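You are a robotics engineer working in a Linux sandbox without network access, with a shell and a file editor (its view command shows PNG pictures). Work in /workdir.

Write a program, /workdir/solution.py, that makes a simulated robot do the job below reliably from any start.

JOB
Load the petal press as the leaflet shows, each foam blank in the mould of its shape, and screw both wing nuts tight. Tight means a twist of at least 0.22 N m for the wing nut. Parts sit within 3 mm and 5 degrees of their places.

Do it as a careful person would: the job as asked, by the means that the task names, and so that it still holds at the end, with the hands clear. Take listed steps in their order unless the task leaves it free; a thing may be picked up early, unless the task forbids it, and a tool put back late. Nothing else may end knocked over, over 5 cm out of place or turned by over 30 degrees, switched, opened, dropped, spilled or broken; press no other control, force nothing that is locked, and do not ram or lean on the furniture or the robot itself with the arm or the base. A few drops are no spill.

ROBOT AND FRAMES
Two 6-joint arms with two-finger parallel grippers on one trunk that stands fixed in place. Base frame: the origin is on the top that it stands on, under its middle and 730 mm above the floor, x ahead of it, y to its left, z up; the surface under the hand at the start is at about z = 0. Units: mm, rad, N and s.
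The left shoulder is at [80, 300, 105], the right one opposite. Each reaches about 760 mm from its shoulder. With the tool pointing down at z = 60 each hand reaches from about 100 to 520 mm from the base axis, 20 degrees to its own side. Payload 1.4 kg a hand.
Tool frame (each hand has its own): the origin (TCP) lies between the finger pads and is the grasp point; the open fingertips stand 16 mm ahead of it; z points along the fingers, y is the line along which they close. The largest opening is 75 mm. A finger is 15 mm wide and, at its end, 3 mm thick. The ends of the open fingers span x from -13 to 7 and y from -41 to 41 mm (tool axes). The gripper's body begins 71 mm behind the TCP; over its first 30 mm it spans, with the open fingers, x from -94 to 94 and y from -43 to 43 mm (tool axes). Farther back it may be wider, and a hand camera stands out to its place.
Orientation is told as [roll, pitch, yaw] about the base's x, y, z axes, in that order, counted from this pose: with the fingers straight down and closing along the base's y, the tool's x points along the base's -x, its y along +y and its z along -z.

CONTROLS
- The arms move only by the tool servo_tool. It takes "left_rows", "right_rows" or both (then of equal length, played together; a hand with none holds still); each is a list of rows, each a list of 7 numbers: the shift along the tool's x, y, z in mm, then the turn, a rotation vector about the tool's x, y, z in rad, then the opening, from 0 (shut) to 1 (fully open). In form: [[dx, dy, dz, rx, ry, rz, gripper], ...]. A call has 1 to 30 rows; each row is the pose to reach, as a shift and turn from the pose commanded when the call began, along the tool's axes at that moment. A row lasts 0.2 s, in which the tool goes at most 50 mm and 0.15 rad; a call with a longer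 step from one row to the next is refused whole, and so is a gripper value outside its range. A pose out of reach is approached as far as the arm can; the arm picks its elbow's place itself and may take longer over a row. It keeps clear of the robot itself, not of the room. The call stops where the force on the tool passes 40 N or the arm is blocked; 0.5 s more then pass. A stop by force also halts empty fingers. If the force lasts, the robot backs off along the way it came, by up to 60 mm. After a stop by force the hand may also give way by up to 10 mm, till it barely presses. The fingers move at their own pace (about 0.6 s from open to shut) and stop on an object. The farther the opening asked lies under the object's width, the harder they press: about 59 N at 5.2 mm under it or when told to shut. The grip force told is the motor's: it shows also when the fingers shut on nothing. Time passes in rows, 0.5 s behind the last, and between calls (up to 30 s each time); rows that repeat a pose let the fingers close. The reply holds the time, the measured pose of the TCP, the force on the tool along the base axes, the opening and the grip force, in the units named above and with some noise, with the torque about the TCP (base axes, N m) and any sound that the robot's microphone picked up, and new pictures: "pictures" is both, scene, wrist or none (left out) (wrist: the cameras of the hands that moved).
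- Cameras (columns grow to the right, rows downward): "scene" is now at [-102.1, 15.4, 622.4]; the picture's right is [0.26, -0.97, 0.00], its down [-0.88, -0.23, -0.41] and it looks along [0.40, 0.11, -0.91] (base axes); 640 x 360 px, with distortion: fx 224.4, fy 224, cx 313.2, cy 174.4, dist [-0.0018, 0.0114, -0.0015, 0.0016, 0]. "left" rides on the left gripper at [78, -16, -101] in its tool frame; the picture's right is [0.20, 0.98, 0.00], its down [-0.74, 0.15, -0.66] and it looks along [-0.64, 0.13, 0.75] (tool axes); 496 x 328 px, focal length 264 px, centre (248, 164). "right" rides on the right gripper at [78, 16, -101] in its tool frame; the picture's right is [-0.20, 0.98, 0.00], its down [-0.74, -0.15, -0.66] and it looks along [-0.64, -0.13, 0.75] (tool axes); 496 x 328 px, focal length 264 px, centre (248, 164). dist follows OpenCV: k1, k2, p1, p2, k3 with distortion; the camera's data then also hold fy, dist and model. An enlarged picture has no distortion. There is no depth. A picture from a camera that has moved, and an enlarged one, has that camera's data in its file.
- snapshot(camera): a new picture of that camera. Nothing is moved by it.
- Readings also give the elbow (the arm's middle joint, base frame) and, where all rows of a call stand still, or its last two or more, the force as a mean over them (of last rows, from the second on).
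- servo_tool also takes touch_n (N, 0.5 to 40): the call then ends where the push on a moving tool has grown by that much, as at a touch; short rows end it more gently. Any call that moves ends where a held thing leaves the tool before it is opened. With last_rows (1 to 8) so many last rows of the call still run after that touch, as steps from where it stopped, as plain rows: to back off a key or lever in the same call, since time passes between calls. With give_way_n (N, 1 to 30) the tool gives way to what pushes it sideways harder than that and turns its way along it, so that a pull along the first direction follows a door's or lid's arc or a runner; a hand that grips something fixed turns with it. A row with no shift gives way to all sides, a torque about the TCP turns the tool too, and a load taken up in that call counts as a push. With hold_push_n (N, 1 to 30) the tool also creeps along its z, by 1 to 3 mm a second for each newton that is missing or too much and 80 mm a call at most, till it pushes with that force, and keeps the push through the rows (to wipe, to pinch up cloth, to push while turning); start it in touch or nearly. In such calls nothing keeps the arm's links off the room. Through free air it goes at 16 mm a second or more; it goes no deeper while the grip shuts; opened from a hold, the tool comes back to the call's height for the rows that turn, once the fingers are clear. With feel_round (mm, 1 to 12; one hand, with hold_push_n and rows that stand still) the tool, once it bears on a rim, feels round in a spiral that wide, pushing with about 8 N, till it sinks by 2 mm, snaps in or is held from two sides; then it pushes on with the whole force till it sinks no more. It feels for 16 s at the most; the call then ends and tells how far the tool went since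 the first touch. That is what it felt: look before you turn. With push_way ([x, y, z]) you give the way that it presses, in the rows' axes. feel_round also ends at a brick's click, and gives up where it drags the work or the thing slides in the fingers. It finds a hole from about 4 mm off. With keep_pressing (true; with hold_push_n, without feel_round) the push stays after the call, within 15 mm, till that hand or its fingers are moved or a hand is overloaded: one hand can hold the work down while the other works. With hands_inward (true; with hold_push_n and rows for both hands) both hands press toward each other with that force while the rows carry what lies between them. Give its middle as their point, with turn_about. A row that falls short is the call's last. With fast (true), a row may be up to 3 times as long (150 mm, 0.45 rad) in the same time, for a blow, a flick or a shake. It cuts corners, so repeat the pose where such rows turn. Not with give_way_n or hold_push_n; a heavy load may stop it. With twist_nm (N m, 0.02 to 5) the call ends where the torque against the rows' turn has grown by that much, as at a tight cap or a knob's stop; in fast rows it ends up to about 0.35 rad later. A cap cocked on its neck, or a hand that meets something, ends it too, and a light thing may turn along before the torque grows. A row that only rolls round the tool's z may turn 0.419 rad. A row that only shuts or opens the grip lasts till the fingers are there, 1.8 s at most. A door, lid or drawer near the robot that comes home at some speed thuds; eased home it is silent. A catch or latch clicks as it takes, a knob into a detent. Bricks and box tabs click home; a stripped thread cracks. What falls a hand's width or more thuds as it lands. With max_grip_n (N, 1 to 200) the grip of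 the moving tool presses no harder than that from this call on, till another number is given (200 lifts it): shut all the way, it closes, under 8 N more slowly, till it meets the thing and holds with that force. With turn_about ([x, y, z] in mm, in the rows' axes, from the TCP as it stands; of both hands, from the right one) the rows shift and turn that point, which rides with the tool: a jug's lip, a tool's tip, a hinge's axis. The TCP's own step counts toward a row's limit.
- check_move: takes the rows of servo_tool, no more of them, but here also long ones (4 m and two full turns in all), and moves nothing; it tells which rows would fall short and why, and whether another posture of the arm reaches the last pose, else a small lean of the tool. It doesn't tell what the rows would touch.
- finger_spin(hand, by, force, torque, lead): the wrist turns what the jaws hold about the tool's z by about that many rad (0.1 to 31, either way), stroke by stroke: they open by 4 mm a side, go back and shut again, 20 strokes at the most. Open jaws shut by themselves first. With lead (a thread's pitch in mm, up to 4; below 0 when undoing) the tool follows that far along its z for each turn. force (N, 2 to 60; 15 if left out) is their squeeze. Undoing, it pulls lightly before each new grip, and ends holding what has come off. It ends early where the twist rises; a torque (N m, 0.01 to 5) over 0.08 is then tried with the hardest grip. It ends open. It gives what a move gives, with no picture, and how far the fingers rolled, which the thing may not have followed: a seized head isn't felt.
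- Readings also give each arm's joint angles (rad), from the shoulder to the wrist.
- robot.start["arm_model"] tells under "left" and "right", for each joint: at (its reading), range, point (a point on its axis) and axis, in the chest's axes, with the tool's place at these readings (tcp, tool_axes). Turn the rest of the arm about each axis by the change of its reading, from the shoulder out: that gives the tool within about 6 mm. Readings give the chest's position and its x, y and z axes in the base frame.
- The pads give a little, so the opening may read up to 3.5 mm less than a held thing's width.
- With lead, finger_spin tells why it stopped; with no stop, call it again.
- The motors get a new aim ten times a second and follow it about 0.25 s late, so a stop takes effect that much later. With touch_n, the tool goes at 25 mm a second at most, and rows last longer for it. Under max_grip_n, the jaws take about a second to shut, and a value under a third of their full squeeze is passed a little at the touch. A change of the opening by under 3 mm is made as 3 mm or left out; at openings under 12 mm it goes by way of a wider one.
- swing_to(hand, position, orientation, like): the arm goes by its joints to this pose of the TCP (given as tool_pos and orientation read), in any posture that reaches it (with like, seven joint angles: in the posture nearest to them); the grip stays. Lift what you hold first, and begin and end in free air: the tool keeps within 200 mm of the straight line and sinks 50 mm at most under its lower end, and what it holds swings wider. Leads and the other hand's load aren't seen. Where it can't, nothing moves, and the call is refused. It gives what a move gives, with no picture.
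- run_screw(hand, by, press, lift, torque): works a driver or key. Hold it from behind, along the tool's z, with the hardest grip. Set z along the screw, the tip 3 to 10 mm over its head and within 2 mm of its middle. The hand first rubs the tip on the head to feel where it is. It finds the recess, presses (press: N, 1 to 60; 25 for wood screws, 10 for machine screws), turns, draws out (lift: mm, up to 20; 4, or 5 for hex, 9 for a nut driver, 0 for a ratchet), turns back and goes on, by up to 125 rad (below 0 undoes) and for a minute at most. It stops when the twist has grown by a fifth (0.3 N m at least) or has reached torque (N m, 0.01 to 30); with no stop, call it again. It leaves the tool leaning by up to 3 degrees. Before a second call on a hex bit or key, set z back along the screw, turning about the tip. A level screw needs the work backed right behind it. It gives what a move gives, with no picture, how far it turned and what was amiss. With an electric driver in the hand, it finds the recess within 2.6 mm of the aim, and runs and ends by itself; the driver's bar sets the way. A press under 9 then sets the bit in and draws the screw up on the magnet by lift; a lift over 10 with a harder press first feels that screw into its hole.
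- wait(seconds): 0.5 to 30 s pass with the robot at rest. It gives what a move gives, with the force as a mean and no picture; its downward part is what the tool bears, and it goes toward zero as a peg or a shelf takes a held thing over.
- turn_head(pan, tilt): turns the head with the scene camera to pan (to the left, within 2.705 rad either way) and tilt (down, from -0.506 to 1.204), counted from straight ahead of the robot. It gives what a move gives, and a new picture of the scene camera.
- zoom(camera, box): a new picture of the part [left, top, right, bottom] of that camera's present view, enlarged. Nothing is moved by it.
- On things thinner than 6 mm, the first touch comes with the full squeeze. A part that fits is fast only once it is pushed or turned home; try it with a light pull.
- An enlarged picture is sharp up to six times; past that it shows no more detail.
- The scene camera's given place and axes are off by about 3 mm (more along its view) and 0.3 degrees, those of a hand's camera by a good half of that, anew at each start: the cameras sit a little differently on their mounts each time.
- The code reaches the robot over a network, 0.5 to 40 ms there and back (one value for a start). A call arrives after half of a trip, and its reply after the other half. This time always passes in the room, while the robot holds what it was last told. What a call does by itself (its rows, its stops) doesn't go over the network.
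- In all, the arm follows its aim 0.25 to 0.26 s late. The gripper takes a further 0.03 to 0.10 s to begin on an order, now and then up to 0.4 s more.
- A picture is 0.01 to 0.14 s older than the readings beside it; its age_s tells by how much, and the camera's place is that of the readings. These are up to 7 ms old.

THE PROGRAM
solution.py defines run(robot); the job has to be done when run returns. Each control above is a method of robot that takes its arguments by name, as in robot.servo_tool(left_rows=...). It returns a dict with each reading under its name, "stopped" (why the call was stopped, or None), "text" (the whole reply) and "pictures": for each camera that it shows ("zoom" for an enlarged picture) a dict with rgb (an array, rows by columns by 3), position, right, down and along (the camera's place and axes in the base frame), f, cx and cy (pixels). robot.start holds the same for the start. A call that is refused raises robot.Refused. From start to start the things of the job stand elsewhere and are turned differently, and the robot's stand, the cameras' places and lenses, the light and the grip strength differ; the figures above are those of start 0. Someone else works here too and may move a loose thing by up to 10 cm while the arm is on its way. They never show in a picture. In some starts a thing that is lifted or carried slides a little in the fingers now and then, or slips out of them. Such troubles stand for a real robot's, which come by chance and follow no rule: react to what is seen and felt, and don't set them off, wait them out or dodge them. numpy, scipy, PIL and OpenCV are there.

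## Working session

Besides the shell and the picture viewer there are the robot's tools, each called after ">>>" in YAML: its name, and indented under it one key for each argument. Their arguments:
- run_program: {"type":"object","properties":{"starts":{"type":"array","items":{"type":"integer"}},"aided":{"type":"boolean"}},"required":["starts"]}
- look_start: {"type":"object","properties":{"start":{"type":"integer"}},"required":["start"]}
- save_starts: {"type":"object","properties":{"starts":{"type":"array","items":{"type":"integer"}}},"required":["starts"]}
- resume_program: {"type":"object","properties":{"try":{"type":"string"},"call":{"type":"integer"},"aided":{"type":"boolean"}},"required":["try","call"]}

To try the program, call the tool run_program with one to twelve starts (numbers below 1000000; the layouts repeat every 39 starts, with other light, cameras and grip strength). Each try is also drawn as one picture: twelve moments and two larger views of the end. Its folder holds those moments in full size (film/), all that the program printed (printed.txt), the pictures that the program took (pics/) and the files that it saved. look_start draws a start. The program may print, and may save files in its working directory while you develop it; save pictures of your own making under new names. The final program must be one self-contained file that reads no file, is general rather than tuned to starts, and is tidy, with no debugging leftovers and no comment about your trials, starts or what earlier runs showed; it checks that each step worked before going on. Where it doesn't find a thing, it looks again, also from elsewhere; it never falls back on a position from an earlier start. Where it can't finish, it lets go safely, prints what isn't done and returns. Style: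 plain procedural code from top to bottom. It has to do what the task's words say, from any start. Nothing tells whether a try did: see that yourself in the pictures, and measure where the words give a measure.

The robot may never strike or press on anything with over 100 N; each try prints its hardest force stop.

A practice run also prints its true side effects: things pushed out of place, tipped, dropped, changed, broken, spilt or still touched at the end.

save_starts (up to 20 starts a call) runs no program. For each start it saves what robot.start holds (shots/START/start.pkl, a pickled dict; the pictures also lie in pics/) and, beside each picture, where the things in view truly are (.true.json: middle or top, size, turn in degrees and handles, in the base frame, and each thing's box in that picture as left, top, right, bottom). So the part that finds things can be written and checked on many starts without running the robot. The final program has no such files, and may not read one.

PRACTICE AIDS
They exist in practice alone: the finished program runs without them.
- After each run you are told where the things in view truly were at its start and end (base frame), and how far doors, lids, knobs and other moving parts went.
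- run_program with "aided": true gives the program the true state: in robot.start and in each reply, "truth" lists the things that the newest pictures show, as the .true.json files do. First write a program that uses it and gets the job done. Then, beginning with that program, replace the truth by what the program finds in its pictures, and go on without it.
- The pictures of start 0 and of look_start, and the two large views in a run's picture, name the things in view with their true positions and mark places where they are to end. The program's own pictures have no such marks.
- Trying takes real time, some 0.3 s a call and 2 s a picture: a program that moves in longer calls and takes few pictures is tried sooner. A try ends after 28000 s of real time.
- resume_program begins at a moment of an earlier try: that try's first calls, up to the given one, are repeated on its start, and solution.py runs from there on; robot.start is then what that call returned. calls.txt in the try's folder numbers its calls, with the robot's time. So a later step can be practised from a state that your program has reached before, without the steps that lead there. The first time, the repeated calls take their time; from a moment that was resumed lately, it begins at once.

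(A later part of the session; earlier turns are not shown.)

```bash
cd /workdir && ls && wc -l src/*.py && cat build.sh && cat src/1_geometry.py src/2_models.py
```

```text
__pycache__
bak
build.sh
dev
mont.py
old
pics
runs
shots
solution.py
src
start0
  154 src/1_geometry.py
  142 src/2_models.py
  158 src/3_filter.py
  213 src/4_vision.py
  283 src/5_motion.py
  209 src/6_survey.py
  351 src/7_handling.py
  217 src/8_job.py
   59 src/9_run.py
 1786 total
#!/bin/bash
# ./build.sh            -> final solution (debug lines stripped)
# ./build.sh dev/x.py   -> development build
cd /workdir
if [ -z "$1" ]; then cat src/[1-9]*.py | grep -v '#D$' > solution.py
else cat src/[1-9]*.py dev/debug.py "$@" > solution.py; fi
python3 dev/lint.py; wc -l solution.py
"""Loads the petal press in the leaflet's order and screws both wing nuts tight.

The head camera surveys the table, and the hand cameras measure each thing before it is taken and each
place before something is put there. Every picture is fitted with a wire model of the thing. One Kalman
filter turns these fits into the poses of the things and the errors of the arms and cameras.

Units: mm, rad, N. A pose is a 4 x 4 matrix. A thing's frame lies in the middle of its underside, with x
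along its length and z up.
"""
from functools import lru_cache
from itertools import product
from types import SimpleNamespace

import cv2
import numpy as np
from scipy.linalg import block_diag
from scipy.sparse.csgraph import dijkstra
from scipy.spatial import ConvexHull
from scipy.spatial.transform import Rotation

DEG = np.pi / 180
HANDS = ("left", "right")
S = SimpleNamespace()  # all that the program knows of the robot and the table


class Setback(Exception):
    """A step has gone wrong and has to be begun again."""


# ---------------------------------------------------------------- poses and solids

def pose(place=(0, 0, 0), turn=(0, 0, 0)):
    T = np.eye(4)
    T[:3, :3] = cv2.Rodrigues(np.asarray(turn, float))[0]
    T[:3, 3] = place
    return T


def frame(place, *axes):
    T = pose(place)
    T[:3, :3] = np.transpose(axes)
    return T


def shift(x=0, y=0, z=0):
    return pose((x, y, z))


def turn(x=0, y=0, z=0):
    return pose(turn=(x, y, z))


def inv(T):
    return frame(-T[:3, 3] @ T[:3, :3], *T[:3, :3])


def apply(T, points):
    return np.asarray(points, float) @ T[:3, :3].T + T[:3, 3]


def nudge(T, d):
    """T after a shift and turn d along its own axes."""
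    return T @ pose(d[:3], d[3:])


def between(A, B):
    """The shift and turn along A's axes that lead from A to B."""
    D = inv(A) @ B
    return np.r_[D[:3, 3], Rotation.from_matrix(D[:3, :3]).as_rotvec()]


def heading(T):
    return np.arctan2(T[1, 0], T[0, 0])


def norm(v):
    return np.linalg.norm(v, axis=-1)


def oval(a, b, power=1.0, corners=20):
    t = np.arange(corners) * 2 * np.pi / corners
    return np.c_[a * np.cos(t), b * np.sign(np.sin(t)) * np.abs(np.sin(t)) ** power]


def solid(corners, spacing=3.0):
    """A convex body: its planes, and points along its edges with the tangent and the two faces' normals."""
    corners = np.array(list(corners), float)
    hull = ConvexHull(corners)
    edges = []
    for face, (triangle, neighbours) in enumerate(zip(hull.simplices, hull.neighbors)):
        for k, other in enumerate(neighbours):
            n1, n2 = hull.equations[face, :3], hull.equations[other, :3]
            if other > face and n1 @ n2 < 0.9999:
                a, b = corners[np.delete(triangle, k)]
                count = max(1, round(norm(b - a) / spacing))
                edges += [[*(a + (b - a) * (i + 0.5) / count), *((b - a) / norm(b - a)), *n1, *n2]
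                          for i in range(count)]
    return SimpleNamespace(planes=np.unique(hull.equations.round(6), axis=0), edges=np.array(edges), corners=corners,
                           low=corners.min(axis=0)[:, None], high=corners.max(axis=0)[:, None])


def box(xs, ys, zs, spacing=3.0):
    return solid(product(xs, ys, zs), spacing)


def prism(outline, z0, z1, spacing=3.0):
    return solid([(x, y, z) for x, y in outline for z in (z0, z1)], spacing)


def rim(outline, z):
    """Edge points round a hole in a level face."""
    along = np.roll(outline, -1, axis=0) - outline
    tx, ty = (along / norm(along)[:, None]).T
    zero = np.zeros(len(outline))
    return np.c_[outline + along / 2, zero + z, tx, ty, zero, zero, zero, zero + 1, -ty, tx, zero]


def shape(solids, rims=()):
    edges = np.vstack([s.edges for s in solids] + list(rims))
    corners = np.vstack([s.corners for s in solids])
    points = np.vstack([corners, edges[:, :3]])
    return SimpleNamespace(solids=solids, edges=edges, corners=corners, points=points, radius=norm(corners).max(),
                           probes=points[np.unique(np.round(points / 4), axis=0, return_index=True)[1]])


def outside(body, points):
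    """How far each point lies outside a shape, at the least."""
    return np.min([(points @ s.planes[:, :3].T + s.planes[:, 3]).max(axis=1) for s in body.solids], axis=0)


def gap(a, A, b, B):
    """The distance between shape a at pose A and shape b at pose B, 30 mm at the most."""
    D, least = inv(A) @ B, 30.0
    for body, points in ((a, apply(D, b.probes)), (b, apply(inv(D), a.probes))):
        columns = np.ascontiguousarray(points.T)
        for part in body.solids:
            near = columns[:, np.maximum(part.low - columns, columns - part.high).max(axis=0) < least]
            least = (part.planes[:, :3] @ near + part.planes[:, 3:]).max(axis=0).min(initial=least)
    return least


def hidden(body, eye, points, margin):
    """Which points the shape, grown by margin, hides from the eye (all in the shape's frame)."""
    result = np.zeros(len(points), bool)
    for s in body.solids:
        a = s.planes[:, :3] @ eye + s.planes[:, 3] - margin
        b = points @ s.planes[:, :3].T + s.planes[:, 3] - margin
        t = a / np.where(a == b, 1e-9, a - b)
        enter = np.where((a > 0) & (b <= 0), t, 0).max(axis=1, initial=0)
        leave = np.where((a <= 0) & (b > 0), t, 1).min(axis=1, initial=1)
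        result |= ~((a > 0) & (b > 0)).any(axis=1) & (enter < leave)
    return result


# ---------------------------------------------------------------- the kit

LAYERS = (("blue", "leaf"), ("orange", "lily"), ("teal", "tulip"))  # the leaflet's moulds and blanks, bottom up
BLANKS = {"leaf": (44.5, 17.0, 2.0), "lily": (40.5, 19.5, 1.37), "tulip": (32.5, 21.0, 0.95)}
STUD_X, STUD_R, STUD_TOP = 70.0, 4.0, 118.0
BASE_H, PLATE_H, BAR_H, BLANK_H, WASHER_H = 14.0, 12.0, 14.0, 3.0, 2.0
BOARD_H, PEDESTAL_H = 6.0, 14.0
HUB_R, HUB_H, PITCH, THREAD_TOP = 8.25, 11.65, 1.25, 109.3  # a nut slides on freely down to THREAD_TOP
WING = ((8, 3.2), (13.8, 4.7), (19.6, 12.8), (18.7, 19.2), (17.5, 20.7), (15.7, 21.4), (12.3, 21.1), (10.9, 20.2), (6.8, 11.2))
TIGHT = 0.22


def plate_shape(width, height, rims=()):
    holes = [rim(oval(4.9, 4.9) + (x, 0), height) for x in (-STUD_X, STUD_X)]
    return shape([box((-85, 85), (-width / 2, width / 2), (0, height))], holes + list(rims))


@lru_cache(maxsize=None)
def blank_shape(name, width):
    a, _, power = BLANKS[name]
    return shape([prism(oval(a, width / 2, power), 0, BLANK_H)])


def kit_shapes():
    studs = [prism(oval(STUD_R, STUD_R, corners=16) + (x, 0), BASE_H, STUD_TOP) for x in (-STUD_X, STUD_X)]
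    wings = [solid([(x, side * r, z) for r, z in WING for x in (-1.65, 1.65)], 1.5) for side in (-1, 1)]
    shapes = {"base": shape([box((-100, 100), (-50, 50), (0, BASE_H))] + studs), "bar": plate_shape(48, BAR_H)}
    for colour, blank in LAYERS:
        a, b, power = BLANKS[blank]
        shapes[colour + " mould"] = plate_shape(56, PLATE_H, [rim(oval(a + 1, b + 1, power), PLATE_H)])
        shapes[colour + " cover"] = plate_shape(56, PLATE_H)
        shapes[blank] = blank_shape(blank, 2 * b)
    for k in "12":
        shapes["washer " + k] = shape([prism(oval(12, 12, corners=36), 0, WASHER_H)], [rim(oval(4.7, 4.7), WASHER_H)])
        shapes["nut " + k] = shape([prism(oval(HUB_R, HUB_R, corners=32), 0, HUB_H, 1.5)] + wings)
    return shapes


SHAPES = kit_shapes()


def grip_width(name):
    return 2 * SHAPES[name].points[:, 1].max()


def open_width(name):
    return round(min(grip_width(name) + 14, FULL_OPENING))


def kind_of(name):
    return "blank" if name in BLANKS else name.split()[0] if name.startswith(("base", "washer", "nut")) else "plate"


# ---------------------------------------------------------------- the robot

# Joints, the same way round for both arms: base yaw, shoulder, elbow and wrist pitch, wrist yaw, roll.
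ARM_FOOT = {"left": np.array([60.0, 300.0, 0.0]), "right": np.array([60.0, -300.0, 0.0])}
SHOULDER_OUT, SHOULDER_UP, UPPER_ARM, WRIST_LINK = 20.1, 104.9, 264.0, 74.0
FOREARM, FOREARM_BEND = np.hypot(245.0, 60.0), np.arctan2(60.0, 245.0)
WRIST_IN_TOOL = np.array([-44.0, 0.0, -166.3])
JOINT_LOW = np.array([-2.55, -1.536, 0.035, -1.536, -1.536, -2.059])
JOINT_HIGH = np.array([2.55, 2.059, 3.054, 1.536, 1.536, 2.059])
FULL_OPENING, FINGERTIP = 75.0, 16.0
FINGER = ((13.4, -5.3, -0.3, 2.5), (-13.15, -30.0, 0.8, 7.2), (-56.0, -61.5, 2.5, 25.1))  # z, rear x, inner, outer y
MOUNT = {hand: shift(77.6, 16.1 * side, -101.2) @ turn(z=0.204 * side) @ turn(y=-0.7163) @ turn(z=np.pi / 2)
         for hand, side in zip(HANDS, (-1, 1))}  # the hand cameras in the tool frames
HAND_BODY = shape([box((-94, 8), (-48, 48), (-101, -64), 8)])
DOWN = turn(y=np.pi)  # the tool pointing straight down


@lru_cache(maxsize=None)
def finger_shape(opening, spacing=3.0):
    levels = [[(x, opening / 2 + y, z) for x in (rear, 6.5) for y in (inner, outer)] for z, rear, inner, outer in FINGER]
    fingers = shape([solid(np.array(a + b) * (1, side, 1), spacing) for a, b in zip(levels, levels[1:]) for side in (-1, 1)])
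    fingers.edges = fingers.edges[(np.abs(fingers.edges[:, 5]) > 0.1) | (fingers.edges[:, 2] > 0)]  # not the seams
    return fingers


@lru_cache(maxsize=None)
def hand_shape(hand, opening):
    """Fingers, body, wrist motor and camera, for keeping clear of things."""
    y = MOUNT[hand][1, 3]
    parts = [box((-94, 8), (-58, 58), (-101, -56), 8), box((-80, -8), (-36, 36), (-205, -101), 12),
             box((58, 96), (y - 19, y + 19), (-122, -82), 8), box((0, 70), (y - 14, y + 14), (-135, -100), 12)]
    return shape(finger_shape(opening, 5.0).solids + parts)


def other_hand(hand):
    return HANDS[hand == "left"]


def arm_points(hand, q):
    """Shoulder, elbow, wrist pitch joint and wrist centre."""
    out, up = np.array([np.cos(q[0]), np.sin(q[0]), 0]), np.array([0, 0, 1.0])
    points = [ARM_FOOT[hand] + SHOULDER_OUT * out + SHOULDER_UP * up]
    for length, angle in ((UPPER_ARM, q[1]), (FOREARM, q[1] + q[2] - FOREARM_BEND), (WRIST_LINK, q[1] + q[2] + q[3])):
        points.append(points[-1] + length * (np.sin(angle) * out + np.cos(angle) * up))
    return np.array(points)


def arm_shape(hand, q):
    """The arm's pillar and links in the base frame."""
    joints = np.vstack([ARM_FOOT[hand], arm_points(hand, q)])
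    ball = np.array([c for c in product((-1, 0, 1), repeat=3) if any(c)])
    ball = ball / norm(ball)[:, None]
    return shape([solid(np.vstack([a + r * ball, b + r * ball]), 40)
                  for a, b, r in zip(joints, joints[1:], (55, 55, 50, 50))])


def forward(hand, q):
    T = turn(z=q[0]) @ turn(y=q[1] + q[2] + q[3]) @ turn(x=-q[4]) @ turn(z=q[5])
    T[:3, 3] = arm_points(hand, q)[-1] - T[:3, :3] @ WRIST_IN_TOOL
    return T


def backward(hand, T):
    """The joint angles for a tool pose; the arm is stretched out where the pose is too far away."""
    wrist = apply(T, WRIST_IN_TOOL) - ARM_FOOT[hand]
    yaw = np.arctan2(wrist[1], wrist[0])
    M = turn(z=-yaw) @ T
    pitch = np.arctan2(M[0, 2], M[2, 2]) % (2 * np.pi)
    out = np.hypot(*wrist[:2]) - SHOULDER_OUT - WRIST_LINK * np.sin(pitch)
    up = wrist[2] - SHOULDER_UP - WRIST_LINK * np.cos(pitch)
    bend = np.arccos(np.clip((out ** 2 + up ** 2 - UPPER_ARM ** 2 - FOREARM ** 2) / (2 * UPPER_ARM * FOREARM), -1, 1))
    shoulder = np.arctan2(out, up) - np.arctan2(FOREARM * np.sin(bend), UPPER_ARM + FOREARM * np.cos(bend))
    elbow = bend + FOREARM_BEND
    return np.array([yaw, shoulder, elbow, pitch - shoulder - elbow, np.arcsin(np.clip(M[1, 2], -1, 1)),
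                     np.arctan2(M[1, 0], M[1, 1])])


def joint_room(q):
    """How far the joints are from their limits, and the arm from being stretched out or over its own foot."""
    out = (arm_points("left", np.r_[0, q[1:]])[-1] - ARM_FOOT["left"])[0]
    return min((q - JOINT_LOW).min(), (JOINT_HIGH - q).min(), q[2] - FOREARM_BEND - 0.35, (out - 50) / 300)


def read_pose(reply, hand):
    T = pose(reply[hand + "_tool_pos"])
    T[:3, :3] = Rotation.from_euler("xyz", reply[hand + "_orientation"]).as_matrix() @ DOWN[:3, :3]
    return T
```

```bash
cd /workdir && cat src/3_filter.py src/4_vision.py
```

```text
# ---------------------------------------------------------------- the filter

# A joint's true angle differs from its reading by its zero, by its backlash and sag, and by a rest, its play.
BACKLASH = np.array([0.15, 0.04, 0.02, 0.045, 0.07, 0.03]) * DEG
SAG = np.array([0.0, 0.27, 0.2, 0.2, 0.13, 0.06]) * DEG
PLAY = np.array([0.09, 0.09, 0.09, 0.13, 0.11, 0.15]) * DEG
HOME = np.array([0, 25, 75, 80, 0, 0]) * DEG  # here the TCP's place is read truly


def spread(x, y, z, roll, pitch, yaw):
    """Standard deviations of a pose, from mm and degrees."""
    return np.array([x, y, z, roll * DEG, pitch * DEG, yaw * DEG])


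def reset_state(key, sigma):
    """Starts an estimate anew: zero, with these standard deviations and no ties to the others."""
    if key not in S.slot:
        S.slot[key] = np.arange(len(sigma)) + len(S.x)
        S.x, S.P = np.r_[S.x, np.zeros(len(sigma))], block_diag(S.P, np.eye(len(sigma)))
    k = S.slot[key]
    S.x[k] = S.P[k, :] = S.P[:, k] = 0
    S.P[k, k] = np.square(sigma)


def start_filter():
    S.slot, S.x, S.P, S.things = {}, np.zeros(0), np.zeros((0, 0)), {}
    reset_state("scene", spread(3, 3, 7, 0.35, 0.35, 0.35))
    for hand in HANDS:
        reset_state(hand + " zeros", np.array([0.7, 0.8, 0.8, 3.2, 2.0, 2.5]) * DEG)
        reset_state(hand + " foot", (30, 20, 15))
        reset_state(hand + " sag", np.array([0.01, 0.2, 0.3, 0.15, 0.12, 0.1]) * DEG)
        reset_state(hand + " backlash", BACKLASH / 2)
        reset_state(hand + " play", PLAY)
        reset_state(hand + " mount", spread(1.5, 1.5, 3, 0.25, 0.25, 0.25))
        insist(lambda x: (tool_at(hand, HOME, x) - forward(hand, HOME))[:3, 3], (2, 1.5, 2), hand)


def joint_errors(hand, q, x):
    """What the true joint angles have beyond the read ones."""
    zeros, sag, backlash, play = (x[S.slot[hand + key]] for key in (" zeros", " sag", " backlash", " play"))
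    pitch = q[1] + q[2] + q[3]
    wrist = np.sin(pitch) * np.cos(q[4])
    elbow = np.sin(q[1] + q[2] - FOREARM_BEND) + 0.4 * wrist
    roll = np.sin(pitch) * np.sin(q[5]) - np.cos(pitch) * np.sin(q[4]) * np.cos(q[5])
    load = np.r_[0, 1.3 * np.sin(q[1]) + elbow, elbow, np.tanh([wrist / 0.3, np.cos(pitch) * np.sin(q[4]) / 0.25, roll / 0.5])]
    return zeros + (SAG + sag) * load - (BACKLASH + backlash) * S.arms[hand].slack + play


def tool_at(hand, q, x=None):
    x = S.x if x is None else x
    return pose(x[S.slot[hand + " foot"]]) @ forward(hand, q + joint_errors(hand, q, x))


def tool_pose(hand, x=None):
    return tool_at(hand, S.arms[hand].q, x)


def joints_for(hand, T):
    """The joint readings at which the tool truly stands at T."""
    q = backward(hand, pose(-S.x[S.slot[hand + " foot"]]) @ T)
    return q - joint_errors(hand, q - joint_errors(hand, q, S.x), S.x)


def holder_pose(holder, x):
    """The pose of what a thing moves with: a hand, the press's base or, as None, the table."""
    return tool_pose(holder, x) if holder in HANDS else thing_pose(holder, x) if holder else np.eye(4)


def held_pose(name, x=None):
    """A thing's pose in the frame of its holder."""
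    return nudge(S.things[name].anchor, (S.x if x is None else x)[S.slot[name]])


def thing_pose(name, x=None):
    return holder_pose(S.things[name].holder, x) @ held_pose(name, x)


def shape_of(name):
    """A thing's shape as it is now: fingers squash a foam blank."""
    holder = S.things[name].holder
    if name in BLANKS and holder in HANDS:
        return blank_shape(name, round(2 * max(S.arms[holder].opening, 10)) / 2 + 0.3)
    return SHAPES[name]


def eye_pose(view, x=None):
    x = S.x if x is None else x
    if view.camera == "scene":
        return nudge(view.given, x[S.slot["scene"]])
    return nudge(tool_pose(view.camera, x) @ MOUNT[view.camera], x[S.slot[view.camera + " mount"]])


def jacobian(function, *owners):
    """The derivative of function(x) by the states of these things, hands or the head."""
    owners = {*owners, *(S.things[name].holder for name in owners if name in S.things)}
    keys = [key for key in S.slot if key in owners or key.split()[0] in owners & set(HANDS)]
    here = function(S.x)
    J = np.zeros((len(here), len(S.x)))
    for i in np.concatenate([S.slot[key] for key in keys]):
        x = S.x.copy()
        x[i] += 1e-5
        J[:, i] = (function(x) - here) / 1e-5
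    return J


def pose_jacobian(function, *owners):
    here = function(S.x)
    return jacobian(lambda x: between(here, function(x)), *owners)


def update(J, information, pull, floor=0):
    """A Kalman update by a measurement of J x, given as its information and information times residual."""
    gain = S.P @ J.T @ np.linalg.inv(np.eye(len(J)) + information @ (J @ S.P @ J.T + floor))
    S.x = S.x + gain @ pull
    S.P = S.P - gain @ information @ J @ S.P
    S.P = (S.P + S.P.T) / 2


def insist(residual, sigma, *owners):
    """Tells the filter that residual(x) is zero within sigma."""
    information = np.diag(1 / np.square(sigma))
    update(jacobian(residual, *owners), information, -information @ residual(S.x))


def loosen(key, sigma):
    S.P[S.slot[key], S.slot[key]] += np.square(sigma)


def set_thing(name, T, sigma, holder=None):
    S.things[name] = SimpleNamespace(anchor=T, holder=holder)
    reset_state(name, sigma)


def attach(name, holder):
    """From now on the thing moves with this holder."""
    def local(x):
        return inv(holder_pose(holder, x)) @ thing_pose(name, x)

    F = np.eye(len(S.x))
    F[S.slot[name]] = pose_jacobian(local, name, holder)
    S.things[name] = SimpleNamespace(anchor=local(S.x), holder=holder)
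    S.x[S.slot[name]] = 0
    S.P = F @ S.P @ F.T


def note_joints(hand, q):
    """Takes new joint readings; a joint that has moved has a new play."""
    arm = S.arms[hand]
    kept = np.exp(-np.abs(q - arm.q) / 0.08)
    k = S.slot[hand + " play"]
    S.x[k] *= kept
    S.P[k, :] *= kept[:, None]
    S.P[:, k] *= kept
    loosen(hand + " play", PLAY * np.sqrt(1 - kept ** 2))
    arm.slack = np.clip(arm.slack + (q - arm.q) / (0.15 * DEG), -1, 1)
    arm.q = q


# ---------------------------------------------------------------- fitting models to pictures

NO_FIT = SimpleNamespace(quality=0.0, merit=-np.inf)


def as_view(camera, picture):
    given = frame(picture["position"], picture["right"], picture["down"], picture["along"])
    given[:3, :3] = Rotation.from_matrix(given[:3, :3]).as_matrix()
    return SimpleNamespace(camera=camera, given=given, rgb=picture["rgb"], f=picture["f"], blurred={},
                           centre=np.array([picture["cx"], picture["cy"]]), size=np.array(picture["rgb"].shape[1::-1]))


def project(view, points):
    """Pixels of points in the camera's frame."""
    return view.centre + view.f * points[..., :2] / np.maximum(points[..., 2:], 1)


def in_picture(view, pixels, margin=3):
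    return ((pixels > margin) & (pixels < view.size - margin)).all(axis=-1)


def snapshot(hand):
    return as_view(hand, S.robot.snapshot(camera=hand)["pictures"][hand])


def zoom(camera, points, most=6):
    """An enlarged picture that holds these points of the base frame, or None if they are out of view."""
    lens = S.lenses[camera]
    pixels = project(lens, apply(inv(eye_pose(lens)), points))
    if not in_picture(lens, pixels.mean(axis=0), -10):
        return None
    low, high = pixels.min(axis=0), pixels.max(axis=0)
    half = lens.size / 2 * np.clip(((high - low + 8) / lens.size).max(), 1 / most, 1)
    middle = np.clip((low + high) / 2, half, lens.size - half)
    corners = [int(v) for v in (*np.ceil(middle - half), *np.floor(middle + half))]
    return as_view(camera, S.robot.zoom(camera=camera, box=corners)["pictures"]["zoom"])


def blurred(view, sigma):
    if sigma not in view.blurred:
        view.blurred[sigma] = cv2.GaussianBlur(view.rgb.astype(np.float32), (0, 0), sigma)
    return view.blurred[sigma]


def sample(image, pixels):
    grid = (pixels - 0.5).astype(np.float32).reshape(len(pixels), -1, 2)
    values = cv2.remap(image, grid[..., 0], grid[..., 1], cv2.INTER_LINEAR, borderMode=cv2.BORDER_REPLICATE)
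    return values.reshape(pixels.shape[:-1] + image.shape[2:])


def blockers_for(view, name):
    """The shapes that may hide a thing, each with its pose in the camera's frame."""
    found = [(shape_of(other), thing_pose(other)) for other in S.things if other != name]
    for hand in HANDS:
        opening = round(S.arms[hand].opening)
        if hand != view.camera:
            found += [(hand_shape(hand, opening), tool_pose(hand)), (arm_shape(hand, S.arms[hand].q), np.eye(4))]
        else:
            found += [(HAND_BODY, tool_pose(hand))] + [(finger_shape(opening), tool_pose(hand))] * (name != "fingers")
    back = inv(eye_pose(view))
    return [(body, back @ T) for body, T in found]


def visible_edges(view, body, Z, blockers):
    """The edge points of a shape at pose Z in the camera's frame that show, and whether each is on its outline."""
    eye, E = inv(Z)[:3, 3], body.edges
    facing = [((eye - E[:, :3]) * E[:, k:k + 3]).sum(axis=1) > 0 for k in (6, 9)]
    on_outline = facing[0] != facing[1]
    sharp = (E[:, 6:9] * E[:, 9:12]).sum(axis=1) < 0.5
    k = np.flatnonzero((on_outline | facing[0] & sharp) & (apply(Z, E[:, :3])[:, 2] > 20))
    k = k[in_picture(view, project(view, apply(Z, E[k, :3])))]
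    k = k[~hidden(body, eye, E[k, :3], -0.3)]
    for other, B in blockers:
        k = k[~hidden(other, inv(B)[:3, 3], apply(inv(B) @ Z, E[k, :3]), 0.3)]
    return E[k], on_outline[k]


def edge_pixels(view, edges, Z):
    """The pixels of edge points, their outward normals in the picture, and how the pixels move with the pose."""
    points = apply(Z, edges[:, :3])
    pixels = project(view, points)
    lens = np.zeros((len(points), 2, 3))
    lens[:, 0, 0] = lens[:, 1, 1] = 1
    lens[:, :, 2] = -points[:, :2] / points[:, 2:]
    G = lens @ Z[:3, :3] * (view.f / points[:, 2])[:, None, None]
    tangent = np.einsum("nij,nj->ni", G, edges[:, 3:6])
    normal = tangent[:, ::-1] * (1, -1) / np.maximum(norm(tangent), 1e-9)[:, None]
    outward = np.einsum("ni,nij,nj->n", normal, G, edges[:, 6:9] + edges[:, 9:12])
    return pixels, normal * np.where(outward < 0, -1, 1)[:, None], np.concatenate([G, np.cross(edges[:, None, :3], G)], 2)


def nearest_edges(view, pixels, normals, reach):
    """How far along each normal the likeliest edge lies, and how clear it is (0 to 1)."""
    steps = np.arange(-np.ceil(reach) - 1.5, np.ceil(reach) + 1.6, 0.5)
    line = pixels[:, None] + steps[:, None] * normals[:, None]
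    aside = normals[:, None, ::-1] * (1, -1)
    colours = sum(sample(blurred(view, 0.7), line + k * aside) for k in (-1, 0, 1)) / 3
    slope, steps = norm(colours[:, 2:] - colours[:, :-2]), steps[2:-2]
    before, here, after = slope[:, :-2], slope[:, 1:-1], slope[:, 2:]
    likely = ((here >= before) & (here > after) & (here > 2)) * np.sqrt(here) * np.exp(-(steps / reach) ** 2)
    best = np.arange(len(pixels)), likely.argmax(axis=1)
    a, b, c = before[best], here[best], after[best]
    offsets = steps[best[1]] + 0.25 * np.clip((a - c) / np.minimum(a - 2 * b + c, -1e-6), -1, 1)
    return offsets, (likely[best] > 0) * b ** 2 / (b ** 2 + 36)


def edge_maps(view, sigma):
    """For eight directions of the normal, how clear an edge there is near each pixel."""
    dx, dy = (cv2.Sobel(blurred(view, 1.0), cv2.CV_32F, *order) / 8 for order in ((1, 0), (0, 1)))
    slopes = [norm(dx * np.cos(a) + dy * np.sin(a)) for a in np.arange(8) * np.pi / 8]
    clear = [np.maximum(slopes[k] - slopes[k - 4], 0) ** 2 for k in range(8)]
    size = np.ones((2 * round(sigma) + 1,) * 2)
    return np.array([cv2.GaussianBlur(cv2.dilate(c / (c + 40), size), (0, 0), sigma) for c in clear])


def likely_starts(view, edges, weights, Z, prior):
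    """Changes of the pose Z, drawn from the prior, that lay the edges on edges of the picture."""
    pixels, normals, G = edge_pixels(view, edges, Z)
    doubt = np.median(np.sqrt(np.einsum("nij,jk,nik->n", G, prior, G)))
    starts = np.zeros((1, 6))
    if doubt < 2:
        return starts
    few = slice(None, None, 1 + len(edges) // 160)
    bins = np.round(np.arctan2(normals[few, 1], normals[few, 0]) * 8 / np.pi).astype(int) % 8
    root, random = np.linalg.cholesky(prior), np.random.default_rng(0)
    for width in (1.3, 0.4, 0.15):
        draws = np.vstack([starts, (starts[:, None] + width * random.normal(size=(len(starts), 3000 // len(starts), 6)))
                          .reshape(-1, 6)])
        moved = pixels[few] + np.einsum("nij,mj->mni", G[few], draws @ root.T)
        u, v = np.moveaxis(np.clip(moved, 0, view.size - 1).astype(int), -1, 0)
        maps = edge_maps(view, np.clip(doubt * width / 8, 0.7, 4))
        scores = maps[bins, v, u] @ weights[few] / weights[few].sum() - 0.004 * (draws ** 2).sum(axis=1)
        chosen = []
        while len(chosen) < (20 if width > 0.2 else 5) and scores.max() > -1:
            chosen.append(scores.argmax())
            scores[np.abs(moved[:, ::8] - moved[chosen[-1], ::8]).max(axis=(1, 2)) < 2 + doubt * width / 4] = -1
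        starts = draws[chosen]
    return np.vstack([np.zeros(6), starts @ root.T])


def refine(view, body, Z, prior, blockers, d):
    """Fits the edges from the change d of the pose Z on; blur may swell or shrink the outline a little."""
    stiffness = block_diag(np.linalg.inv(prior), 1 / 0.35 ** 2)
    for reach in (6, 4, 3, 2, 1.5, 1.5):
        if reach in (6, 2):
            edges, on_outline = visible_edges(view, body, nudge(Z, d), blockers)
            if len(edges) < 8:
                return NO_FIT
            weights = np.where(on_outline, 1, 0.5)
        pixels, normals, G = edge_pixels(view, edges, nudge(Z, d))
        offsets, clear = nearest_edges(view, pixels, normals, reach)
        J, change = np.c_[np.einsum("ni,nij->nj", normals, G), on_outline], np.zeros(7)
        for scale in np.geomspace(reach, max(0.6, reach / 4), 5):
            w = 0.5 * weights * clear / (1 + ((offsets - J @ change) / scale) ** 2) ** 2
            H = (J.T * w) @ J
            change = np.linalg.solve(H + stiffness, (J.T * w) @ offsets - stiffness[:, :6] @ d)
        d = between(Z, nudge(nudge(Z, d), change[:6]))
    quality = np.average(clear / (1 + (offsets - J @ change) ** 4), weights=weights)
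    information = H[:6, :6] - np.outer(H[6, :6], H[6, :6]) / (H[6, 6] + stiffness[6, 6])
    return SimpleNamespace(d=d, information=information, pull=(stiffness[:6, :6] + information) @ d, quality=quality,
                           count=len(edges),  #D
                           merit=quality - 0.004 * d @ stiffness[:6, :6] @ d)


def fit(view, body, Z, prior, blockers):
    edges, on_outline = visible_edges(view, body, Z, blockers)
    if len(edges) < 8:
        return NO_FIT
    starts = likely_starts(view, edges, np.where(on_outline, 1, 0.5), Z, prior)
    return max((refine(view, body, Z, prior, blockers, d) for d in starts), key=lambda f: f.merit)


def observe(view, name, least=0.55):
    """Fits a thing, or the camera's own fingers, in a picture just taken, and learns from it.
    True if it is there, False if it isn't, None if too little of it would show."""
    if view is None:
        return None
    if name == "fingers":
        body, target = finger_shape(S.arms[view.camera].opening), lambda x: tool_pose(view.camera, x)
    else:
        body, target = shape_of(name), lambda x: thing_pose(name, x)

    def relative(x):
        return inv(eye_pose(view, x)) @ target(x)

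    J = pose_jacobian(relative, name, view.camera)
    floor = np.diag(spread(0.25, 0.25, 0.3, 0.15, 0.15, 0.1) ** 2)
    Z, prior, blockers = relative(S.x), J @ S.P @ J.T + floor, blockers_for(view, name)
    shown = len(visible_edges(view, body, Z, blockers)[0])
    well_shown = shown > min(0.2 * len(body.edges), 110)
    if shown < 25:
        print(f"   fit {view.camera} {name}: only {shown}")  #D
        return None
    found = fit(view, body, Z, prior, blockers)
    if found.quality < 0.72 and well_shown and name != "fingers":
        wider = fit(view, body, Z, 4 * prior + np.diag(spread(4, 4, 1, 0.5, 0.5, 2.5) ** 2), blockers)
        found = wider if wider.quality > found.quality + 0.1 else found
    if found.quality < least:
        debug_fit(view, name, body, Z, found, 0)  #D
        return False if well_shown else None
    d = np.linalg.solve(np.linalg.inv(prior) + found.information, found.pull)
    surprise = d @ np.linalg.solve(prior, d)
    debug_fit(view, name, body, Z, found, surprise)  #D
    if surprise > 20 and not well_shown:
        return None
    if surprise > 20 and view.camera != "scene":
        loosen(view.camera + " play", 2 * PLAY)
    if surprise > 50 and name != "fingers":
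        loosen(name, np.abs(found.d) * ((1, 1, 0, 0, 0, 1) if name == "base" else 1))
    update(J, found.information, found.pull, floor)
    return True
```

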